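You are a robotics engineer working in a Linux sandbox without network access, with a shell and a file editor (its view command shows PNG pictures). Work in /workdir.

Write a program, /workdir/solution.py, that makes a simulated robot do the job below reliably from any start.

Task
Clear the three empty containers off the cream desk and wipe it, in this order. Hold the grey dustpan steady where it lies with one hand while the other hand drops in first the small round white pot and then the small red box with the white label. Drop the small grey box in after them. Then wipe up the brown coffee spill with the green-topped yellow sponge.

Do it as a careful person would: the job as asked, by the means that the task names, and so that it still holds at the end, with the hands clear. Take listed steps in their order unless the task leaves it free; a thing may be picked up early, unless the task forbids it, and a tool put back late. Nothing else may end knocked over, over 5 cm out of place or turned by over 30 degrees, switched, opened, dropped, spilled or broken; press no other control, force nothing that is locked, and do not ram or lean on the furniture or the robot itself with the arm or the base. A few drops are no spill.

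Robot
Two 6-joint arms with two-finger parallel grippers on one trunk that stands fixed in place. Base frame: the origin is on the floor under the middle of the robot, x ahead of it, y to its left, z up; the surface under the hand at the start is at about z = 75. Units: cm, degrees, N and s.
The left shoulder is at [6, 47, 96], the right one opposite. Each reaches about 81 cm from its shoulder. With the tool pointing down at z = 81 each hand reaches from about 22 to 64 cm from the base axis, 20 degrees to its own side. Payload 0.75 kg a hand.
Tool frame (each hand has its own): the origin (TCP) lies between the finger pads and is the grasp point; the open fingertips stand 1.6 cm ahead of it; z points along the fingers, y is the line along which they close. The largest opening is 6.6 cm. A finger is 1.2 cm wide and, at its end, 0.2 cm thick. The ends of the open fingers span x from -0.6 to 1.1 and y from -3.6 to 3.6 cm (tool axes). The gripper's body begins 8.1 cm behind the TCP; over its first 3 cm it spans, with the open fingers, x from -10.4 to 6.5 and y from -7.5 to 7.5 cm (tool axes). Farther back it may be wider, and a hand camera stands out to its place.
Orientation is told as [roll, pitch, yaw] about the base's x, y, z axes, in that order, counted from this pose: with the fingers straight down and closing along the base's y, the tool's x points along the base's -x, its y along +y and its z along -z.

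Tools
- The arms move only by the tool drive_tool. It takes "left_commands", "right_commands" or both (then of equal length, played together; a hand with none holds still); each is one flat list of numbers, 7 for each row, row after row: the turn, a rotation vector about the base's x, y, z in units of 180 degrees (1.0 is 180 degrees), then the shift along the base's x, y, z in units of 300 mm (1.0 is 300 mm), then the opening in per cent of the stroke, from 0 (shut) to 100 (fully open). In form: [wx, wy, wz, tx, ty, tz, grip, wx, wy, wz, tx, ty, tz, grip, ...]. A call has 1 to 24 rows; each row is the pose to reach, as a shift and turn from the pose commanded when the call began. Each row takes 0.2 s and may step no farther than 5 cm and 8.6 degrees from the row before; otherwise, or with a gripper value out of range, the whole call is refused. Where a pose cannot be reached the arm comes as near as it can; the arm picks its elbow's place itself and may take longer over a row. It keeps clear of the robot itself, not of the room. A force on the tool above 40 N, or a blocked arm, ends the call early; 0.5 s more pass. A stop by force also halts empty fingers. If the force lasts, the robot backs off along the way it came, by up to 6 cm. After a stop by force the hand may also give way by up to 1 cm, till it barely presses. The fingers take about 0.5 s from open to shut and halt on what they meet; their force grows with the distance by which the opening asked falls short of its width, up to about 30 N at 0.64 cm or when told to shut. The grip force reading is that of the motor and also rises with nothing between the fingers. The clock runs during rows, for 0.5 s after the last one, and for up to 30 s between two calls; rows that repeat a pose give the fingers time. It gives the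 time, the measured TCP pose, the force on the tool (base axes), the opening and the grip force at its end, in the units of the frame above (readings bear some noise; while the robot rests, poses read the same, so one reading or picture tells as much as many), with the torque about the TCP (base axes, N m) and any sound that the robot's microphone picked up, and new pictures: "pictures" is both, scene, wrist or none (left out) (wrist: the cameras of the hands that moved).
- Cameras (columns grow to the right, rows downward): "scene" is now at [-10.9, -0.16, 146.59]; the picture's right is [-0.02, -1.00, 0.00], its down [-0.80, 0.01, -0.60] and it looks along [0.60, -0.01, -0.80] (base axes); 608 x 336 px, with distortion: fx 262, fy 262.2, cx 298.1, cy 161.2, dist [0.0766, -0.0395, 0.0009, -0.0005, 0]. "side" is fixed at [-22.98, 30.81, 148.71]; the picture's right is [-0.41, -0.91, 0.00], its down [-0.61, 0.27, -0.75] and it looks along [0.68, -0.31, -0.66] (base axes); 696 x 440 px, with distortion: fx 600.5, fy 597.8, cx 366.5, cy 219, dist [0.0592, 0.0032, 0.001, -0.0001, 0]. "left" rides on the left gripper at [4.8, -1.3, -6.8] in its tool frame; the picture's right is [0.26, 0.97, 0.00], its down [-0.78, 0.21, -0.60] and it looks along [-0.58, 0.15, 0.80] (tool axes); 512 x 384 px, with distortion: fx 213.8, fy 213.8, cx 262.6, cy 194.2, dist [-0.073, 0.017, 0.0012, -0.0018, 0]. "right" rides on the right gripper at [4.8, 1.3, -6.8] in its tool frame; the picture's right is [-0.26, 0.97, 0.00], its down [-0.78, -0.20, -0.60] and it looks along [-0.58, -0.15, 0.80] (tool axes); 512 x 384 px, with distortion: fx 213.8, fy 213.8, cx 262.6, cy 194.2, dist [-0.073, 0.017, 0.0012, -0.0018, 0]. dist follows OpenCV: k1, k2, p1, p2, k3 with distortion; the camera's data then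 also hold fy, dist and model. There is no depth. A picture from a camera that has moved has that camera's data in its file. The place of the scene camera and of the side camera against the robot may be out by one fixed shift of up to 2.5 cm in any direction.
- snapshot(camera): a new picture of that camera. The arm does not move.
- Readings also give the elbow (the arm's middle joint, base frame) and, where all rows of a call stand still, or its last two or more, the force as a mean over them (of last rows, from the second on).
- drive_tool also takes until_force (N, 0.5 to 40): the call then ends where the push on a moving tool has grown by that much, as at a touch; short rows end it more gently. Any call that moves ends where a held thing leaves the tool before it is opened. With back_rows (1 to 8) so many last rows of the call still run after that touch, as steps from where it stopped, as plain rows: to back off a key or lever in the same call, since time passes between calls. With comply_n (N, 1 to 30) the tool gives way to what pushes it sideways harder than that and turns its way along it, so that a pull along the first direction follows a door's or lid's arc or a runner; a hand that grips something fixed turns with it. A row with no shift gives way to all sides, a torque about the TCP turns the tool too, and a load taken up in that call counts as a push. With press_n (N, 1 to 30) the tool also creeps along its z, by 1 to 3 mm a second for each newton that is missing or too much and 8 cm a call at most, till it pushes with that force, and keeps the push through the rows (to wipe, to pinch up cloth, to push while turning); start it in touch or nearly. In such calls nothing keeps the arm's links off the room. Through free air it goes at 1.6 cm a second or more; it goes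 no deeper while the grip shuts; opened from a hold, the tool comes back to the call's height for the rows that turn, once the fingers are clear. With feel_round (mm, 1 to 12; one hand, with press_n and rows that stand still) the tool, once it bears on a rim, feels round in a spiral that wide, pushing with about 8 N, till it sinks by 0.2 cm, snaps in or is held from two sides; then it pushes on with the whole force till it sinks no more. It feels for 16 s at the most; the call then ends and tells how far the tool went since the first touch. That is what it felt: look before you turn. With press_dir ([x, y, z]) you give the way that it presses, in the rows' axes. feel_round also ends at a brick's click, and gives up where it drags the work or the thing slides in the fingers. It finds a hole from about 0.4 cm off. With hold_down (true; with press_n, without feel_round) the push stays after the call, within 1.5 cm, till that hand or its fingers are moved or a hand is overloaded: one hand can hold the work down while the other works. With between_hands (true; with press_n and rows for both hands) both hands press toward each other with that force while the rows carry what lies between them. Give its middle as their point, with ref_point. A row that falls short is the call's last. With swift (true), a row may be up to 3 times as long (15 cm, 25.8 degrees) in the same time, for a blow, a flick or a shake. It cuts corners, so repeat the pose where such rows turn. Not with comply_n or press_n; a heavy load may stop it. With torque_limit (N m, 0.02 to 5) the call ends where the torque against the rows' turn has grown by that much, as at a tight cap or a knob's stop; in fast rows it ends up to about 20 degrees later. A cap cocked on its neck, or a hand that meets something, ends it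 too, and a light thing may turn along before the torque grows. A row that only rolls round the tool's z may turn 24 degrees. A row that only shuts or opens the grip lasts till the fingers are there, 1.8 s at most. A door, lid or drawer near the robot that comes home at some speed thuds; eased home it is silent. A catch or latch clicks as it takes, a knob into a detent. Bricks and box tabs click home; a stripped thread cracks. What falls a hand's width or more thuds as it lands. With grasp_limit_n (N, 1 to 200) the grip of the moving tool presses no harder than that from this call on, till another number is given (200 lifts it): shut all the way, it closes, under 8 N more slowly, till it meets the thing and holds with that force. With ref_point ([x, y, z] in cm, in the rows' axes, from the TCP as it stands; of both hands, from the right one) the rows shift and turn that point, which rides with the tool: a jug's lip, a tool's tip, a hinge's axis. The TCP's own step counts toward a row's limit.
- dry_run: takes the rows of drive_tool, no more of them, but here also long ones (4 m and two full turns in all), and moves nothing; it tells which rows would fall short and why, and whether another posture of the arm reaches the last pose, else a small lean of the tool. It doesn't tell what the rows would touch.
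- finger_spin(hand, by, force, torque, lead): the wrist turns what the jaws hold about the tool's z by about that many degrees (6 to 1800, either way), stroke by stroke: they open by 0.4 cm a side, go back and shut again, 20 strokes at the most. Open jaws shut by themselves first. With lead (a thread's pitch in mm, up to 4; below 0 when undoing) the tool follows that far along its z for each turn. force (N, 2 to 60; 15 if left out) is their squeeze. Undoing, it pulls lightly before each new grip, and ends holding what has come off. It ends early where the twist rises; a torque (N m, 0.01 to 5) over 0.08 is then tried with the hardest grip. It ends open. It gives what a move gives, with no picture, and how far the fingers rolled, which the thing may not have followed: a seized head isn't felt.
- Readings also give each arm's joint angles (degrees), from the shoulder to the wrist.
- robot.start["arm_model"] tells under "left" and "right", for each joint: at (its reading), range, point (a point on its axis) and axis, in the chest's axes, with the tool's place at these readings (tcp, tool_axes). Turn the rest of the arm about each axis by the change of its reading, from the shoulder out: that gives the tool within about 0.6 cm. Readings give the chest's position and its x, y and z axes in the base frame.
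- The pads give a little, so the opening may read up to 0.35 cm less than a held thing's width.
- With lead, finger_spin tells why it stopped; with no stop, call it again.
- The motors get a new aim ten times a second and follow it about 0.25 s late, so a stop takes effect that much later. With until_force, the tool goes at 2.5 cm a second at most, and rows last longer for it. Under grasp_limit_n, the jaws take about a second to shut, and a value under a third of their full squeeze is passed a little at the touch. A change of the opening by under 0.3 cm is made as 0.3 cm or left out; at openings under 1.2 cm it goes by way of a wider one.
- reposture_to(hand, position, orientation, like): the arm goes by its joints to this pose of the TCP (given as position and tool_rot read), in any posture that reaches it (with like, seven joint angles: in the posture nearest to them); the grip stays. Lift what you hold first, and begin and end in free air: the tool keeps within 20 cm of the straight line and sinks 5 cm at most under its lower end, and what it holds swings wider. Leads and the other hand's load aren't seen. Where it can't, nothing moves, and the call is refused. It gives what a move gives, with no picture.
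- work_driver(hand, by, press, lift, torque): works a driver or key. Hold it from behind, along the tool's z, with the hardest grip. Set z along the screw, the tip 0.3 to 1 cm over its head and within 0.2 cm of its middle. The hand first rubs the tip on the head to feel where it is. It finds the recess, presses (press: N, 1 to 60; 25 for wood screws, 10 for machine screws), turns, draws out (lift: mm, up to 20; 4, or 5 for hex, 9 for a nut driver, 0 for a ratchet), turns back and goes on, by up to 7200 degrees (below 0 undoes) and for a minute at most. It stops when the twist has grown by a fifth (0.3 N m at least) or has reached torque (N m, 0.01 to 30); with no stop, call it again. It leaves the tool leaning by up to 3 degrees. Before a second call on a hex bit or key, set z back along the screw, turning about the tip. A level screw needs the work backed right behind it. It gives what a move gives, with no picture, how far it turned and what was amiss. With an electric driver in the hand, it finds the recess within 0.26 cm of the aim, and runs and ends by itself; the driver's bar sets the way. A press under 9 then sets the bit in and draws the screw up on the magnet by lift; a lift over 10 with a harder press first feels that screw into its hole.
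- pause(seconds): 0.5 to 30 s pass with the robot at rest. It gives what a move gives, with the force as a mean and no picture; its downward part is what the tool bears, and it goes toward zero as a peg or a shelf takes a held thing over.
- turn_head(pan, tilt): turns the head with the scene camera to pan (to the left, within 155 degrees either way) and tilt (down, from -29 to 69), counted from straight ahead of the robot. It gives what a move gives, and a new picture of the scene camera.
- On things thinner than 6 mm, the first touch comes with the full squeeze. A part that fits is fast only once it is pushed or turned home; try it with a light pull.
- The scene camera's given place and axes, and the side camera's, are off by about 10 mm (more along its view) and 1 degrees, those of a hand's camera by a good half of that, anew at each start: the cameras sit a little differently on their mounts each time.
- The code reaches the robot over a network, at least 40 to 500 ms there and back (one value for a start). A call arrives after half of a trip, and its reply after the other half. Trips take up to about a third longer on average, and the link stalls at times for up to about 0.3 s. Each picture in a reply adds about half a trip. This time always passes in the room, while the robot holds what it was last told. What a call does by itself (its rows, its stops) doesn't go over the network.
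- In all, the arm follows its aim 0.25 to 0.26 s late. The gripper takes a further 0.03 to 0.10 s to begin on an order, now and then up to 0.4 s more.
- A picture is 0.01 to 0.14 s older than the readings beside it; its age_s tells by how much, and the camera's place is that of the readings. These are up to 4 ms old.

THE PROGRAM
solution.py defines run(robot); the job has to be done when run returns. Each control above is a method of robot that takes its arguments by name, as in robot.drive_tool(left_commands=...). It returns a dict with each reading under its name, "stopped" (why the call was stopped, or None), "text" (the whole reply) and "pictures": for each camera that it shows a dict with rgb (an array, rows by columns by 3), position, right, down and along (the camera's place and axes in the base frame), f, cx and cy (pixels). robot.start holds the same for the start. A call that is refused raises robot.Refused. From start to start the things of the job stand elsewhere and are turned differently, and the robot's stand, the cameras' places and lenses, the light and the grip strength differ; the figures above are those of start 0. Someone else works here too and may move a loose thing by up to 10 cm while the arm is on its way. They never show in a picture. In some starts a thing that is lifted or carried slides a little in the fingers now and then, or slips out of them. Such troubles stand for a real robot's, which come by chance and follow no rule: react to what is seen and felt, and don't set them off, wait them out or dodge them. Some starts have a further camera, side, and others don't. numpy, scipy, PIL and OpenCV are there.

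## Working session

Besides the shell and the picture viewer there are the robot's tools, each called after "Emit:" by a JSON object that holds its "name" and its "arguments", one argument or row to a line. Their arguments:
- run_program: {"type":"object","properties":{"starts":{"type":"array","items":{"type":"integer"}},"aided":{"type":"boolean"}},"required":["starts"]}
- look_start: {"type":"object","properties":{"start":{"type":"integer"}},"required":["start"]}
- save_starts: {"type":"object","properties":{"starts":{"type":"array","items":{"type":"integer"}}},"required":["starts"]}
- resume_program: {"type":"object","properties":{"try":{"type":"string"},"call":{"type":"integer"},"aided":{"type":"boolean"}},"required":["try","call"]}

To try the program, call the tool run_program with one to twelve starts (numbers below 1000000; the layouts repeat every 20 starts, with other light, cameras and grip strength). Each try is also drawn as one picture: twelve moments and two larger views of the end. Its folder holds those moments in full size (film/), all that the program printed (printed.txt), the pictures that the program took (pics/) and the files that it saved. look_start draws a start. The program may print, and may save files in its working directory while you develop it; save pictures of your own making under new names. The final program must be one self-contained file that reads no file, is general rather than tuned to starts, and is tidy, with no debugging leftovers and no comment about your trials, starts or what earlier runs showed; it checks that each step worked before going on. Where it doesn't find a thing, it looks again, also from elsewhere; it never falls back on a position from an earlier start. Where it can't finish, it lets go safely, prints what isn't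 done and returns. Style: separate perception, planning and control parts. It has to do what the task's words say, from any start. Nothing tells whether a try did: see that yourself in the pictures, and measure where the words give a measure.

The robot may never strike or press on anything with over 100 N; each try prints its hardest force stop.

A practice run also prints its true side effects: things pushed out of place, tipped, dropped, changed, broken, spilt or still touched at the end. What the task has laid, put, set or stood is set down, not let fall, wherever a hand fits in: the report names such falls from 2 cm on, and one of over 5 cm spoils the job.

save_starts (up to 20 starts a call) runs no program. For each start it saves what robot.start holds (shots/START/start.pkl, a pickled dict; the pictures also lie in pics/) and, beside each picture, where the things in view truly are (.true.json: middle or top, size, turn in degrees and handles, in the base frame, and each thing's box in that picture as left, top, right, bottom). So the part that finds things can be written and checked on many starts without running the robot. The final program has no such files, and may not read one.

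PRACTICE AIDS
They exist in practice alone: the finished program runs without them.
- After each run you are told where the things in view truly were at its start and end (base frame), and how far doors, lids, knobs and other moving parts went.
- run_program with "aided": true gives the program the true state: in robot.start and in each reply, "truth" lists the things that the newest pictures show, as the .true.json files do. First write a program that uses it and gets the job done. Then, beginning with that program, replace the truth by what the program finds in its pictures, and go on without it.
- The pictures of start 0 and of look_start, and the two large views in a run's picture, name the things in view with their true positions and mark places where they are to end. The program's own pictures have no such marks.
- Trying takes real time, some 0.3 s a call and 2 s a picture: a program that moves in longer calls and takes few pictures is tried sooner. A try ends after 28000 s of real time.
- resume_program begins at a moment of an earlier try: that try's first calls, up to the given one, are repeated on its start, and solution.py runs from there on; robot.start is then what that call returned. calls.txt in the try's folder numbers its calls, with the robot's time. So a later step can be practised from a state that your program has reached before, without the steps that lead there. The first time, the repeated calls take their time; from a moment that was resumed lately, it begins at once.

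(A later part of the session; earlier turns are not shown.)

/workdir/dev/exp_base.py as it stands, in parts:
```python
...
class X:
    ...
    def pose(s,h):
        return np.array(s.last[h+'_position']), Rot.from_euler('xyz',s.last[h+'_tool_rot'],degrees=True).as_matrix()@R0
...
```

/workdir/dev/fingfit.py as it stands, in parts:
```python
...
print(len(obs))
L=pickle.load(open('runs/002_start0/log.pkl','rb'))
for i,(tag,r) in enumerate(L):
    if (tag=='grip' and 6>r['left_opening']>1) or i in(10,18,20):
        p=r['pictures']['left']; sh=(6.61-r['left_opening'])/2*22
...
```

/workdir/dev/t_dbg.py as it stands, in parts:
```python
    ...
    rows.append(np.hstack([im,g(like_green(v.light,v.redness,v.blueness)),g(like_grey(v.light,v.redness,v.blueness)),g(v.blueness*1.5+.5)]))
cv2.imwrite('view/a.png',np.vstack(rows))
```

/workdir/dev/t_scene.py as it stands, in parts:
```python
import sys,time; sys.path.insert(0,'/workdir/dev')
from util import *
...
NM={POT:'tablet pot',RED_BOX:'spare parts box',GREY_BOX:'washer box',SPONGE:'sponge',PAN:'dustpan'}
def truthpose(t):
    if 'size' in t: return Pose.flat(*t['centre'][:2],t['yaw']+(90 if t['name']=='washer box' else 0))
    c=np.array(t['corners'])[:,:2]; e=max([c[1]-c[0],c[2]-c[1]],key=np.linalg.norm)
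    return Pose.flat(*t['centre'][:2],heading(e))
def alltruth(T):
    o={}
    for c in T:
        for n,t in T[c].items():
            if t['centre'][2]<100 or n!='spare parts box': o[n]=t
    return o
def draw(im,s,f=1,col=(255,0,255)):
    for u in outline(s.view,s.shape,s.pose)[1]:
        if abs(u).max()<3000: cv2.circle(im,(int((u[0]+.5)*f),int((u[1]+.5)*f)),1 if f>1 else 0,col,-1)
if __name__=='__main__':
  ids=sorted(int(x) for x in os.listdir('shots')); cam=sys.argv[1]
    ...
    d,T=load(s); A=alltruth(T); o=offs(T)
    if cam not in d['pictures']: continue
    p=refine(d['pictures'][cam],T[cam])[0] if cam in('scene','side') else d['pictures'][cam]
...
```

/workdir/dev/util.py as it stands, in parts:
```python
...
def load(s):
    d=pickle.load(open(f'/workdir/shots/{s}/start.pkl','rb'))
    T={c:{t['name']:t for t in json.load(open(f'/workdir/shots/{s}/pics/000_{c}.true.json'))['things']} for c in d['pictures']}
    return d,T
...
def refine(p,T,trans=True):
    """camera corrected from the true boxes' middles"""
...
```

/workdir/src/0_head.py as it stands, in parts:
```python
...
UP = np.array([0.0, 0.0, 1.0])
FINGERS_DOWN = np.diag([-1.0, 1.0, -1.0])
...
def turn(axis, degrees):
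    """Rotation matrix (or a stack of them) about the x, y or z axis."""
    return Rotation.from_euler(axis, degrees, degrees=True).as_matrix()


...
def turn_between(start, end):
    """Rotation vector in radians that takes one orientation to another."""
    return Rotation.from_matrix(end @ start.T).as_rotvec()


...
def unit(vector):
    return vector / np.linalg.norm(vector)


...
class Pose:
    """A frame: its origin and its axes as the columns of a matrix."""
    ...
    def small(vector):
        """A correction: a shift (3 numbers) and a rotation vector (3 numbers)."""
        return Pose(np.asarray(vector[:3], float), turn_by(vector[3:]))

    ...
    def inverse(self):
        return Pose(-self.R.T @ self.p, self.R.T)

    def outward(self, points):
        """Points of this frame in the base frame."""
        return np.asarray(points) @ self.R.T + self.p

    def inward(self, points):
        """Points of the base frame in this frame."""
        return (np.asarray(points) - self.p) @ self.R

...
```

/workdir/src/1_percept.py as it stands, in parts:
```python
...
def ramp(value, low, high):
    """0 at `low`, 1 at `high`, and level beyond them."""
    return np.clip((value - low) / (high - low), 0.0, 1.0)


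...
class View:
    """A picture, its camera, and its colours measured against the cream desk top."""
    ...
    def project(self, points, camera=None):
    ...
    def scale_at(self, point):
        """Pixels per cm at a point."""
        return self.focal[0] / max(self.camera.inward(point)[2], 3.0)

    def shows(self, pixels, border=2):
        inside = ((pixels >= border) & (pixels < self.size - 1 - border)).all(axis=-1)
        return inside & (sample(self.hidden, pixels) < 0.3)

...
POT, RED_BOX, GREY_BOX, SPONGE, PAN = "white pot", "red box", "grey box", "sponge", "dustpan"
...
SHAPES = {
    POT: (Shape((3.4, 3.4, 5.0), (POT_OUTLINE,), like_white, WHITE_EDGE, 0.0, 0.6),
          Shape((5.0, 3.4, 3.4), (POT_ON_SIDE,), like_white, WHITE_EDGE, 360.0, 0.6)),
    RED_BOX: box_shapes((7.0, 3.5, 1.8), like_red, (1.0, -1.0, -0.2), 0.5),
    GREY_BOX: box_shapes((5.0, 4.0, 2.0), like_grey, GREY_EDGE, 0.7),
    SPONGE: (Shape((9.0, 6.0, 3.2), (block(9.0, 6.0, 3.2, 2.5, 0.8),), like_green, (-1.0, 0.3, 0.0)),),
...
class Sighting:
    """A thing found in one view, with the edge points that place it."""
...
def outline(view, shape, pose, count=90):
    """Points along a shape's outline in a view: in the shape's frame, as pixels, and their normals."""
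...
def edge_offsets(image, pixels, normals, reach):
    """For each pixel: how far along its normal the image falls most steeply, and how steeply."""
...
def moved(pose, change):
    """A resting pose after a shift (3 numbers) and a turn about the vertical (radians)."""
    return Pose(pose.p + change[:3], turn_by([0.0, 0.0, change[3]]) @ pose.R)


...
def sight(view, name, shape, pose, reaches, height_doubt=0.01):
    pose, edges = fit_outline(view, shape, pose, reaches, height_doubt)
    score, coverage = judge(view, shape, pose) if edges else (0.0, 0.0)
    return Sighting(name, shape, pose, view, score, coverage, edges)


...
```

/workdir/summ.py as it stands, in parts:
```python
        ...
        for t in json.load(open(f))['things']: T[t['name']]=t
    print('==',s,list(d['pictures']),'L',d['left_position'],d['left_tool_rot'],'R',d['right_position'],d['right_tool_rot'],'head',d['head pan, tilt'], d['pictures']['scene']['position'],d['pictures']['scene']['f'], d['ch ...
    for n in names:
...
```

```bash
cd /workdir; cat > dev/truecam.py <<'E'
import sys; sys.path.insert(0,'/workdir/dev')
from t_scene import *
def fingermask(v):
    return cv2.dilate((cv2.GaussianBlur(v.light,(0,0),1.5)<-1.75).astype(np.float32),np.ones((5,5)))
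def truecam(v,poses,init,reaches=(14,10,7,5,3,2,2)):
    """returns correction (camera frame)"""
    c=np.array(init,float)
    for reach in reaches:
        v.camera=v.told@Pose.small(c); E=[]
        for n,ps in poses.items():
            sh=SHAPES[n][0]
            if v.camera.inward(ps.p)[2]<3: continue
            try: pts,px,nr=outline(v,sh,ps,200 if n==PAN else 80)
            except Exception: continue
            off,st=edge_offsets(v.relative@np.array(sh.contrast,np.float32),px,nr,reach)
            fd=px+off[:,None]*nr; W=ps.outward(pts)
            ok=v.shows(px)&v.shows(fd+2*nr)&v.shows(fd-2*nr)&(v.camera.inward(W)[:,2]>3)
            if ok.sum()<10: continue
            w=ramp(st/np.percentile(st[ok],70),.1,.6)*(0.5 if n in(PAN,POT) else 1)
            E.append((W[ok],nr[ok],fd[ok],w[ok],n))
        if not E: return None
        W,nr,fd,w=[np.concatenate([e[i] for e in E]) for i in range(4)]
        f=lambda c:np.r_[((v.project(W,v.told@Pose.small(c))-fd)*nr).sum(1)*np.sqrt(w),(c-init)/[1,1,1,.05,.05,.05]*2]
        r=least_squares(f,c,loss='cauchy',f_scale=max(reach*.3,.8)); c=r.x
    v.camera=v.told@Pose.small(c)
    cov=np.linalg.inv(r.jac.T@r.jac)
    return c,np.median(abs(r.fun)),[e[4][:4] for e in E],np.sqrt(np.diag(cov))
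if __name__=='__main__':
    L=pickle.load(open('runs/002_start0/log.pkl','rb')); d,T=load(0); A=alltruth(T)
    poses={n:truthpose(A[NM[n]]) for n in NM}
    init=np.array([-.9,.4,.2,0,-.02,0]); ims=[]
    for i,(tag,r) in enumerate(L):
        if 'left' in r['pictures'] and r['left_opening']>6:
            v=View(r['pictures']['left']); v.hidden=fingermask(v)
            o=truecam(v,poses,init)
            if o is None: continue
            c,m,ns,sd=o
            tool=Pose(np.array(r['left_position']),turn('xyz',r['left_tool_rot'])@FINGERS_DOWN)
            mount=tool.inverse()@v.told; mt=Pose(mount.p+[-.617,-.956,-.02],mount.R)
            tt=v.camera@mt.inverse()
            print(i,'cam',c[:3].round(2),np.degrees(c[3:]).round(1),'sd',sd[:3].max().round(2),np.degrees(sd[3:]).max().round(1),'res %.2f'%m,'| tool base',(tt.p-tool.p).round(2),np.degrees(turn_between(tool.R,tt.R)).round(1),len(ns),np.round(r['left_joint angles'])[[0,1,3,4,5,6]])
            im=r['pictures']['left']['rgb'][:,:,::-1].copy()
            for n in poses:
                if v.camera.inward(poses[n].p)[2]>3: draw(im,Sighting(n,SHAPES[n][0],poses[n],v),1.01)
            ims.append(im[:260])
    cv2.imwrite('view/a.png',np.vstack([np.hstack([ims[j] for j in k]) for k in((2,4,5),(8,10,12))]))
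E
python3 dev/truecam.py
```

```text
0 cam [-0.61  0.47  0.14] [-0.1 -2.5  2.6] sd 0.27 0.4 res 0.41 | tool base [0.14 0.18 0.15] [-0.4 -0.2 -3.6] 5 [25. -7. 94. -0. 94. 25.]
2 cam [-0.32  0.62  0.34] [ 0.2 -2.8  2.3] sd 0.25 0.4 res 0.38 | tool base [0.28 0.46 0.05] [-0.9 -0.  -3.6] 4 [39. 21. 66. -0. 94. 39.]
4 cam [-0.44  0.62  0.16] [ 0.2 -2.8  2.4] sd 0.19 0.3 res 0.38 | tool base [0.2  0.32 0.19] [-0.8 -0.1 -3.6] 4 [39. 28. 70.  0. 82. 39.]
6 cam [-0.23  0.11  0.19] [-0.7 -2.9  2.3] sd 0.14 0.3 res 0.32 | tool base [ 0.21  0.39 -0.06] [-1.2 -0.1 -3.6] 4 [39. 28. 69.  0. 83. -6.]
8 cam [-0.55  0.37 -0.12] [-0.4 -2.5  2.4] sd 0.12 0.2 res 0.34 | tool base [0.17 0.07 0.32] [-0.6  0.5 -3.4] 5 [ 39.  28.  69.  -0.  83. -51.]
10 cam [-0.69  0.13  0.08] [-0.7 -2.1  2.3] sd 0.14 0.3 res 0.34 | tool base [-0.05  0.12  0.  ] [ 0.6 -1.3 -2.9] 4 [41. 12. 97. -7. 46. 15.]
12 cam [-0.59  0.85  0.2 ] [ 0.7 -2.5  2.6] sd 0.3 0.5 res 0.45 | tool base [0.19 0.41 0.27] [-0.8  0.1 -3.6] 3 [39. 28. 69. -0. 83. 70.]
14 cam [ 0.3  -0.64 -0.43] [-2.8 -4.8  1.8] sd 0.11 0.3 res 0.38 | tool base [-0.53  0.86  0.14] [-3.5 -2.  -4.3] 4 [30. 40. 60.  0. 80.  0.]
16 cam [ 0.04  0.01 -0.49] [-1.7 -5.1  1.4] sd 0.12 0.4 res 0.47 | tool base [-0.27  0.49  0.47] [-3.6 -0.8 -4.2] 3 [30. 45. 63.  0. 72.  0.]
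18 cam [-0.99  0.53 -0.11] [ 0.2 -1.6  2.7] sd 0.29 1.1 res 0.26 | tool base [-0.1  -0.08  0.38] [ 1.3 -0.2 -2.8] 1 [25. 41. 69. -2. 50.  6.]
20 cam [-0.66  0.26 -0.26] [-0.8 -2.6  1.9] sd 0.24 1.1 res 0.19 | tool base [-0.28 -0.04  0.32] [ 0.6 -1.  -3.2] 1 [ 29.  47.  67. -16.  52.  48.]
22 cam [-0.94 -1.29  0.41] [-5.1 -1.8  4.4] sd 0.11 0.4 res 0.47 | tool base [-0.41 -0.29 -0.66] [ 2.9 -4.3 -4.6] 3 [24. 30. 85.  0. 65. 30.]
24 cam [-0.78 -0.36  0.45] [-3.  -2.1  3.5] sd 0.08 0.4 res 0.50 | tool base [ 0.04  0.03 -0.34] [ 1.5 -2.6 -4.1] 3 [24. 35. 88. -0. 57. 31.]
26 cam [-0.4   0.45  0.07] [-0.4 -3.   2.4] sd 0.09 0.2 res 0.26 | tool base [0.25 0.17 0.21] [-1.1  0.1 -3.7] 5 [40. 24. 91. -0. 65.  0.]
28 cam [-0.8   0.58 -0.27] [-0.  -2.3  2.2] sd 0.06 0.1 res 0.37 | tool base [-0.03 -0.02  0.54] [-0.4  0.3 -3.2] 5 [ 53.  17. 106.   0.  56.  -7.]
30 cam [-0.79  0.53 -0.34] [ 0.  -2.1  2.4] sd 0.05 0.2 res 0.36 | tool base [-0.    0.07  0.56] [ 0.1  0.3 -3.2] 2 [ 53.  25. 108.  -0.  46. -54.]
32 cam [-0.62  0.68 -0.21] [ 0.1 -2.6  2.1] sd 0.11 0.2 res 0.27 | tool base [0.14 0.05 0.53] [-0.7  0.5 -3.2] 3 [51. 22. 88.  0. 71. 12.]
34 cam [-0.62  0.07 -0.1 ] [-1.1 -2.6  3. ] sd 0.24 0.4 res 0.13 | tool base [-0.11  0.22  0.11] [ 0.  -1.8 -3.7] 1 [56. 40. 57. -2. 62.  7.]
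36 cam [-0.9   0.04  0.09] [-1.2 -2.3  3.5] sd 0.36 0.8 res 0.12 | tool base [-0.13 -0.06  0.02] [ 0.6 -2.7 -3.4] 1 [58. 49. 57. -3. 44.  5.]
74 cam [-0.25  0.49  0.2 ] [-0.  -2.9  2.3] sd 0.14 0.3 res 0.35 | tool base [0.32 0.36 0.11] [-0.8  0.2 -3.6] 4 [46. 28. 70. -0. 81. 16.]
```

View /workdir/view/a.png

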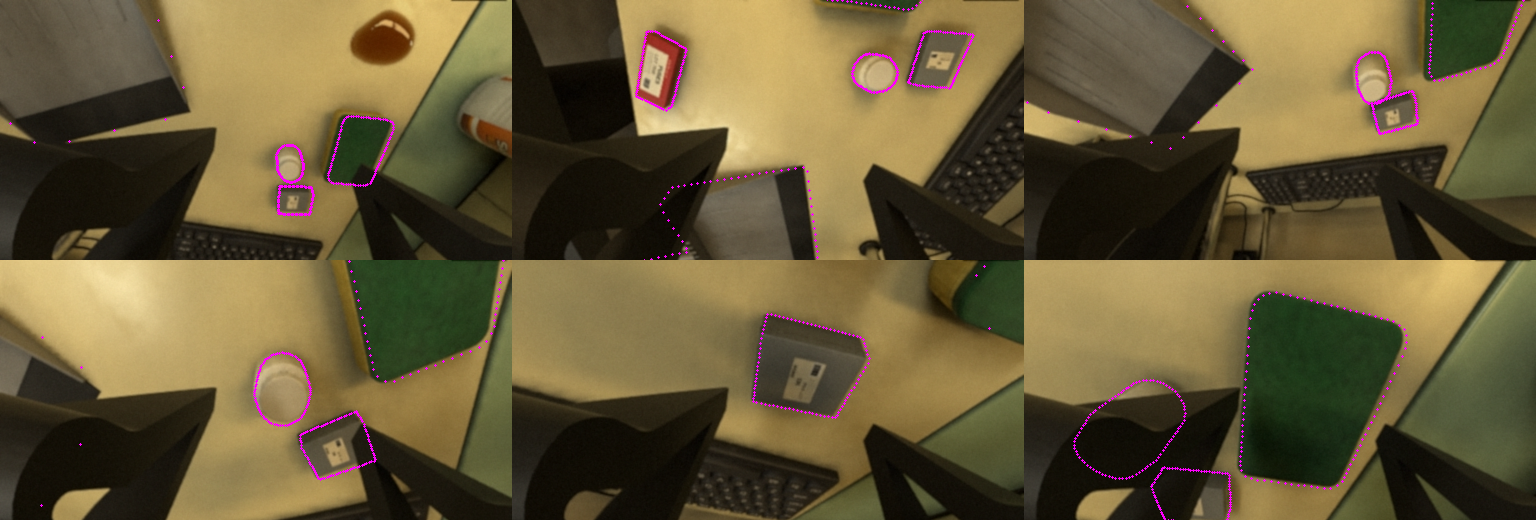

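```bash
cd /workdir; python3 - <<'E'
import sys; sys.path.insert(0,'dev')
from truecam import *
L=pickle.load(open('runs/002_start0/log.pkl','rb')); d,T=load(0); A=alltruth(T)
poses={n:truthpose(A[NM[n]]) for n in NM}
ims=[]
for i in (4,6,26,74,22,24,16,14):
    r=L[i][1]; v=View(r['pictures']['left'])
    v.camera=v.told@Pose.small([-.6,.55,0,0,np.radians(-2.5),np.radians(2.3)])
    out=str(i)
    im=cv2.resize(r['pictures']['left']['rgb'][:,:,::-1],None,fx=3,fy=3,interpolation=cv2.INTER_CUBIC)
    for n in (SPONGE,GREY_BOX,POT):
        s=sight(v,n,SHAPES[n][0],poses[n],(1,.6,.4,.25,.15),1.0); out+=f' | {n} {(s.pose.p-poses[n].p).round(2)} {s.pose.yaw-poses[n].yaw:.1f} {s.score:.2f}'
        draw(im,s,3)
    print(out)
    ims.append(im[:700,750:1400])
cv2.imwrite('view/a.png',np.hstack([ims[0],ims[4],ims[6]]))
E
```

```text
4 | sponge [-0.23 -0.35  0.65] 0.4 0.91 | grey box [ 0.19  0.08 -0.21] 0.3 0.90 | white pot [ 0.13  0.11 -0.22] 0.0 0.80
6 | sponge [-0.29 -0.31  0.79] 0.3 1.00 | grey box [ 0.09  0.   -0.11] 0.4 0.72 | white pot [ 0.1  -0.   -0.23] -0.0 0.78
26 | sponge [-0.31 -0.16  0.44] 0.5 0.92 | grey box [ 0.81  0.12 -0.55] 3.1 0.18 | white pot [ 0.52  0.03 -0.46] 0.0 0.66
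74 | sponge [-0.36 -0.38  0.57] 0.2 0.98 | grey box [-0.77 -0.7   0.16] -13.9 0.01 | white pot [ 0.61  0.23 -0.01] 0.0 0.62
22 | sponge [-0.09  0.01  0.81] 0.5 1.00 | grey box [ 0.35 -0.05 -0.13] -0.0 0.43 | white pot [ 0.26 -0.01 -0.25] 0.0 0.44
24 | sponge [-0.09  0.05  0.57] 0.4 1.00 | grey box [ 0.52  0.07 -0.2 ] -0.3 0.38 | white pot [ 0.68 -0.42 -0.6 ] -0.0 0.03
16 | sponge [ 0.05 -0.3   0.65] 0.4 1.00 | grey box [ 0.34  0.12 -0.23] -0.1 0.79 | white pot [ 1.02 -0.22 -0.34] 0.0 0.61
14 | sponge [ 0.02 -0.31  0.89] 0.5 1.00 | grey box [ 0.27  0.06 -0.21] -0.1 0.85 | white pot [ 0.27 -0.03 -0.32] 0.0 0.81
```

View /workdir/view/a.png

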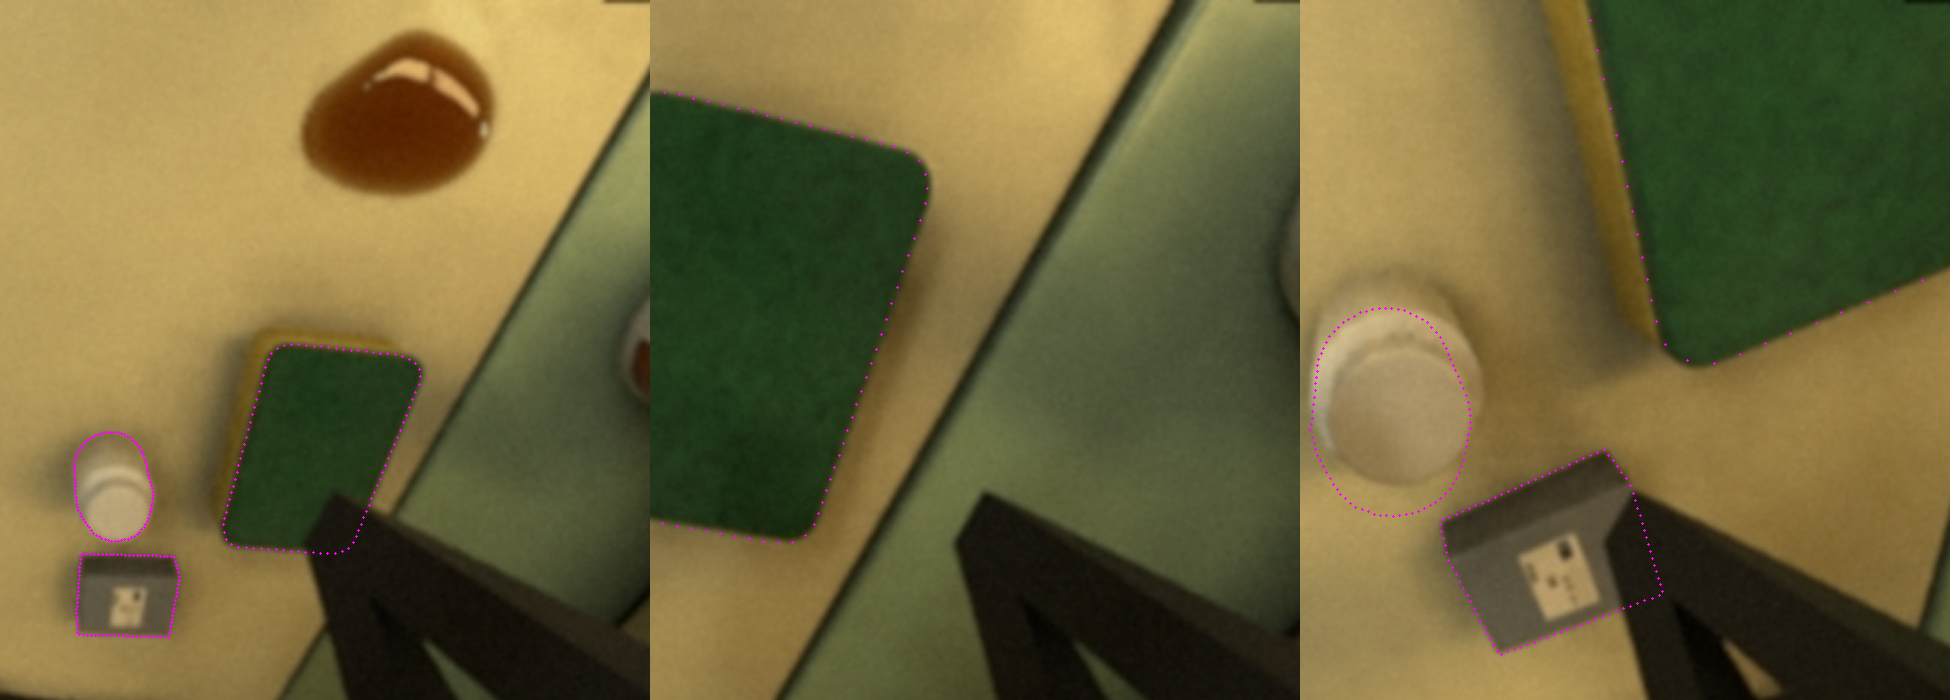

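```bash
cd /workdir; python3 - <<'E'
import sys; sys.path.insert(0,'dev')
from truecam import *
L=pickle.load(open('runs/002_start0/log.pkl','rb')); d,T=load(0); A=alltruth(T)
poses={n:truthpose(A[NM[n]]) for n in NM}
c0=np.array([-.6,.55,0,0,np.radians(-2.5),np.radians(2.3)])
obs=[];views=[]
for i,(tag,r) in enumerate(L):
    if 'left' in r['pictures'] and r['left_opening']>6:
        v=View(r['pictures']['left']); v.camera=v.told@Pose.small(c0)
        if i==0: M=np.zeros(v.light.shape,np.float32)-9
        M=np.maximum(M,cv2.GaussianBlur(v.light,(0,0),1.5)); views.append((i,v))
M=cv2.dilate((M<-1.0).astype(np.float32),np.ones((5,5))); M[:120]=0
for j,(i,v) in enumerate(views):
    v.hidden=M
    for n in (SPONGE,GREY_BOX,RED_BOX):
        if v.camera.inward(poses[n].p)[2]<5: continue
        s=sight(v,n,SHAPES[n][0],poses[n],(1,.6,.4,.25,.15),1.0)
        if s.score>.6 and s.coverage>.5: obs.append((j,n,s))
print(len(obs))
names=[SPONGE,GREY_BOX,RED_BOX]
def res(x):
    out=[];P=x[:21].reshape(3,7);C=x[27:].reshape(-1,6)
    for j,n,s in obs:
        k=names.index(n);pts,nr,fd,w=s.edges
        ps=moved(poses[n],np.r_[P[k,:2],0,P[k,2]]); sz=np.array(s.shape.size)
        q=pts*np.r_[1+P[k,3:5]/sz[:2],1]; q[:,2]+=P[k,5]*(pts[:,2]>sz[2]-.3)+P[k,6]*(pts[:,2]<=sz[2]-.3)*(k==0)
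        out.append(((s.view.project(ps.outward(q),s.view.told@Pose.small(x[21:27]+C[j]))-fd)*nr).sum(1)*np.sqrt(w)*.5)
    return np.r_[np.concatenate(out),(C/[.15,.15,.15,.006,.006,.006]).ravel(),P[:,:2].ravel()/.05,P[:,2]/.01,P[1:,5]/.02,P[:,6]/.5]
r=least_squares(res,np.r_[np.zeros(21),c0,np.zeros(6*len(views))],loss='soft_l1')
print(r.x[:21].reshape(3,7).round(2),r.x[21:24].round(2),np.degrees(r.x[24:27]).round(1),np.median(abs(r.fun)))
for (i,v),c in zip(views,r.x[27:].reshape(-1,6)): print(i,c[:3].round(2),np.degrees(c[3:]).round(1))
E
```

```text
26
[[-0.01  0.01  0.01  0.36  0.37 -0.08  0.08]
 [ 0.01 -0.   -0.   -0.02 -0.09 -0.   -0.  ]
 [ 0.01  0.01 -0.   -0.14 -0.09 -0.   -0.  ]] [-0.81  0.26 -0.05] [-0.5 -2.2  2.7] 0.07592013388007743
0 [ 0.01 -0.02 -0.03] [0. 0. 0.]
2 [-0.   -0.01 -0.01] [0.1 0.1 0. ]
4 [-0.   -0.02 -0.01] [ 0.  0. -0.]
6 [ 0.   -0.01  0.02] [ 0. -0. -0.]
8 [ 0.02  0.04 -0.01] [-0.  -0.1  0. ]
10 [-0.   -0.01 -0.  ] [ 0. -0. -0.]
12 [ 0.02 -0.03 -0.04] [0.1 0.1 0.1]
14 [-0.   -0.04 -0.03] [-0.  -0.  -0.1]
16 [-0.02  0.   -0.03] [-0. -0.  0.]
18 [-0.01  0.02  0.02] [-0. -0. -0.]
20 [-0.    0.02 -0.02] [-0.   0.  -0.1]
22 [ 0.02 -0.03  0.08] [0. 0. 0.]
24 [ 0.01 -0.01  0.07] [-0.  0. -0.]
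26 [0.03 0.02 0.03] [ 0.  -0.1  0. ]
28 [-0.05  0.05  0.01] [-0.  -0.1 -0. ]
30 [ 0.03  0.07 -0.07] [-0.1  0.1  0. ]
32 [-0.03 -0.03  0.03] [-0. -0.  0.]
34 [0. 0. 0.] [0. 0. 0.]
36 [0. 0. 0.] [ 0.  0. -0.]
74 [-0.02  0.   -0.01] [ 0. -0. -0.]<string>:399: RuntimeWarning: Mean of empty slice.
numpy/_core/_methods.py:144: RuntimeWarning: invalid value encountered in divide
  ret = ret.dtype.type(ret / rcount)
```

```bash
cd /workdir; cat > dev/armmodel.py <<'E'
class ArmModel:
    """Kinematics of one arm with the elbow up, and a cover of spheres for its links and gripper."""

    # (distance from the elbow, height over the forearm's axis, radius)
    FOREARM = np.array([(0, 0, 4.8), (4, 0, 4.6), (8, 0, 3.6), (11, 0, 2.9), (14, 0, 2.9), (17, 0, 2.9),
                        (20, 0, 3.2), (23, 0, 3.8), (26.5, 0, 4.0), (30, 0, 4.0)])
    # (x, y, z, radius) in the tool frame
    PALM = np.array([(x, y, -9.8, 2.1) for x in (-2.0, 2.0) for y in (-5.8, -2.9, 0, 2.9, 5.8)]
                    + [(0, 0, -13, 3.6), (0, 0, -16.5, 3.8), (-5, 0, -12.5, 2.4), (-8.3, 0, -12.2, 3.3)])
    # (x, y beyond the finger's inner face, z, radius)
    FINGER = np.array([(0.25, 0.15, 1.15, 0.5), (0.25, 0.4, 0.3, 0.7), (0.15, 0.7, -0.8, 1.0),
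                       (0, 1.1, -2.3, 1.4), (0, 1.5, -4.2, 1.9), (0, 1.5, -6.5, 2.2)])

    def __init__(self, side, start):
        model = start["arm_model"][side]
        points = np.array(model["point"]) + start["chest position"]
        self.side, self.shoulder = side, points[1]
        self.upper, self.fore = np.linalg.norm(points[3] - points[1]), np.linalg.norm(points[5] - points[3])
        self.hand = np.linalg.norm(np.array(model["tcp"]) - model["point"][5])
        rise = points[3] - points[1]
        outward = unit((points[5] - points[1])[:2])
        self.crook = np.degrees(np.arctan2(rise[:2] @ outward, rise[2])) - model["at"][1]
        self.lowest_rise = 90 - self.crook - model["range"][1][1]
        self.lens = np.array([4.9, -1.3 if side == "left" else 1.3, -7.0, 1.7])

    def posture(self, p, R):
        """Elbows and wrists for stacks of tool poses, and how far (degrees) each is from a joint's end."""
        wrist = p - self.hand * R[..., 2]
        span = wrist - self.shoulder
        level = np.linalg.norm(span[..., :2], axis=-1)
        length = np.hypot(level, span[..., 2])
        cosine = (self.upper ** 2 + length ** 2 - self.fore ** 2) / (2 * self.upper * length)
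        bend = np.degrees(np.arccos(cosine.clip(-1, 1))) - 300 * (cosine - 1).clip(0)
        rise = np.arctan2(span[..., 2], level) + np.radians(bend.clip(0))
        outward = span * [1, 1, 0] / level[..., None]
        elbow = self.shoulder + self.upper * (np.cos(rise)[..., None] * outward + np.sin(rise)[..., None] * UP)
        forearm = (wrist - elbow) / np.linalg.norm(wrist - elbow, axis=-1, keepdims=True)
        hinge = np.cross(forearm, R[..., 2])
        pitch = np.degrees(np.arccos((forearm * R[..., 2]).sum(-1).clip(-1, 1)))
        hinge /= np.linalg.norm(hinge, axis=-1, keepdims=True) + 1e-9
        roll = np.degrees(np.arccos((hinge * np.cross(UP, outward)).sum(-1).clip(-1, 1)))
        twist = np.degrees(np.arccos((hinge * R[..., 1]).sum(-1).clip(-1, 1)))
        slack = np.min([bend - 8, np.degrees(rise) - self.lowest_rise, pitch - 18, 122 - pitch,
                        100 - roll, 160 - twist, 2 * (level - 12)], axis=0)
        return elbow, wrist, slack

    def spheres(self, p, R, opening):
        """Centres (poses, spheres, 3) and radii of the cover; the fingers' come last."""
        elbow, wrist, _ = self.posture(p, R)
        upper = elbow - self.shoulder
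        side = np.cross(UP, wrist - self.shoulder)
        side /= np.linalg.norm(side, axis=-1, keepdims=True)
        angle = np.radians(self.crook)
        corner = np.cos(angle) * (np.cos(angle) * upper - np.sin(angle) * np.cross(side, upper))
        shares = np.linspace(0.2, 1, 7)
        centres = [self.shoulder + shares[:, None] * corner[..., None, :],
                   elbow[..., None, :] + self.FOREARM[:, :1] / 30 * (wrist - elbow)[..., None, :]]
        local = np.vstack([self.PALM, self.lens]
                          + [(self.FINGER + [0, opening / 2, 0, 0]) * [1, sign, 1, 1] for sign in (1, -1)])
        centres.append(p[..., None, :] + local[:, :3] @ np.swapaxes(R, -1, -2))
        radii = np.r_[np.full(6, 3.0), 4.5, self.FOREARM[:, 2], local[:, 3]]
        return np.concatenate(centres, axis=-2), radii
E
cat > dev/t_arm.py <<'E'
import sys; sys.path.insert(0,'dev')
from t_scene import *
exec(open('dev/armmodel.py').read())
ims=[]
for s,c,box,f in [(3,'side',(220,0,620,270),2),(4,'side',(300,110,696,380),2),(8,'side',(200,0,600,270),2),(12,'side',(270,0,670,270),2),(1,'side',(60,0,460,270),2),(10,'scene',(300,0,600,203),2.667)]:
    d,T=load(s); p=refine(d['pictures'][c],T[c])[0]; v=View(p)
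    im=cv2.resize(np.uint8(255*(p['rgb'][:,:,::-1]/255.)**.55),None,fx=f,fy=f,interpolation=cv2.INTER_CUBIC)
    for h in('left','right'):
        m=ArmModel(h,d); P=np.array(d[h+'_position']);R=turn('xyz',d[h+'_tool_rot'])@FINGERS_DOWN
        e,w,sl=m.posture(P,R)
        if s==3: print(e,d[h+'_elbow'],sl,m.crook,m.lowest_rise,m.upper,m.fore,m.hand)
        for ce,r in zip(*m.spheres(P,R,6.6)):
            u=v.project(ce); cv2.circle(im,(int((u[0]+.5)*f),int((u[1]+.5)*f)),int(r*v.scale_at(ce)*f),(0,255,0),1)
    im=im[int(box[1]*f):int(box[3]*f),int(box[0]*f):int(box[2]*f)]
    ims.append(cv2.resize(im,(800,540)))
cv2.imwrite('view/a.png',np.vstack([np.hstack(ims[i:i+2]) for i in(0,2,4)]))
E
python3 dev/t_arm.py
```

```text
[ 11.60146083  42.40216078 125.7200586 ] [11.59, 42.39, 125.7] 28.0868498080836 11.222353288798459 8.777646711201541 30.582939688656477 30.004856273610113 19.981533975148153
[ 19.08000172 -27.23019261 115.33068246] [19.1, -27.2, 115.3] 7.2373917314054825 11.234967675150365 8.765032324849642 30.585653499639335 29.9983232864772 19.972288301544218
```

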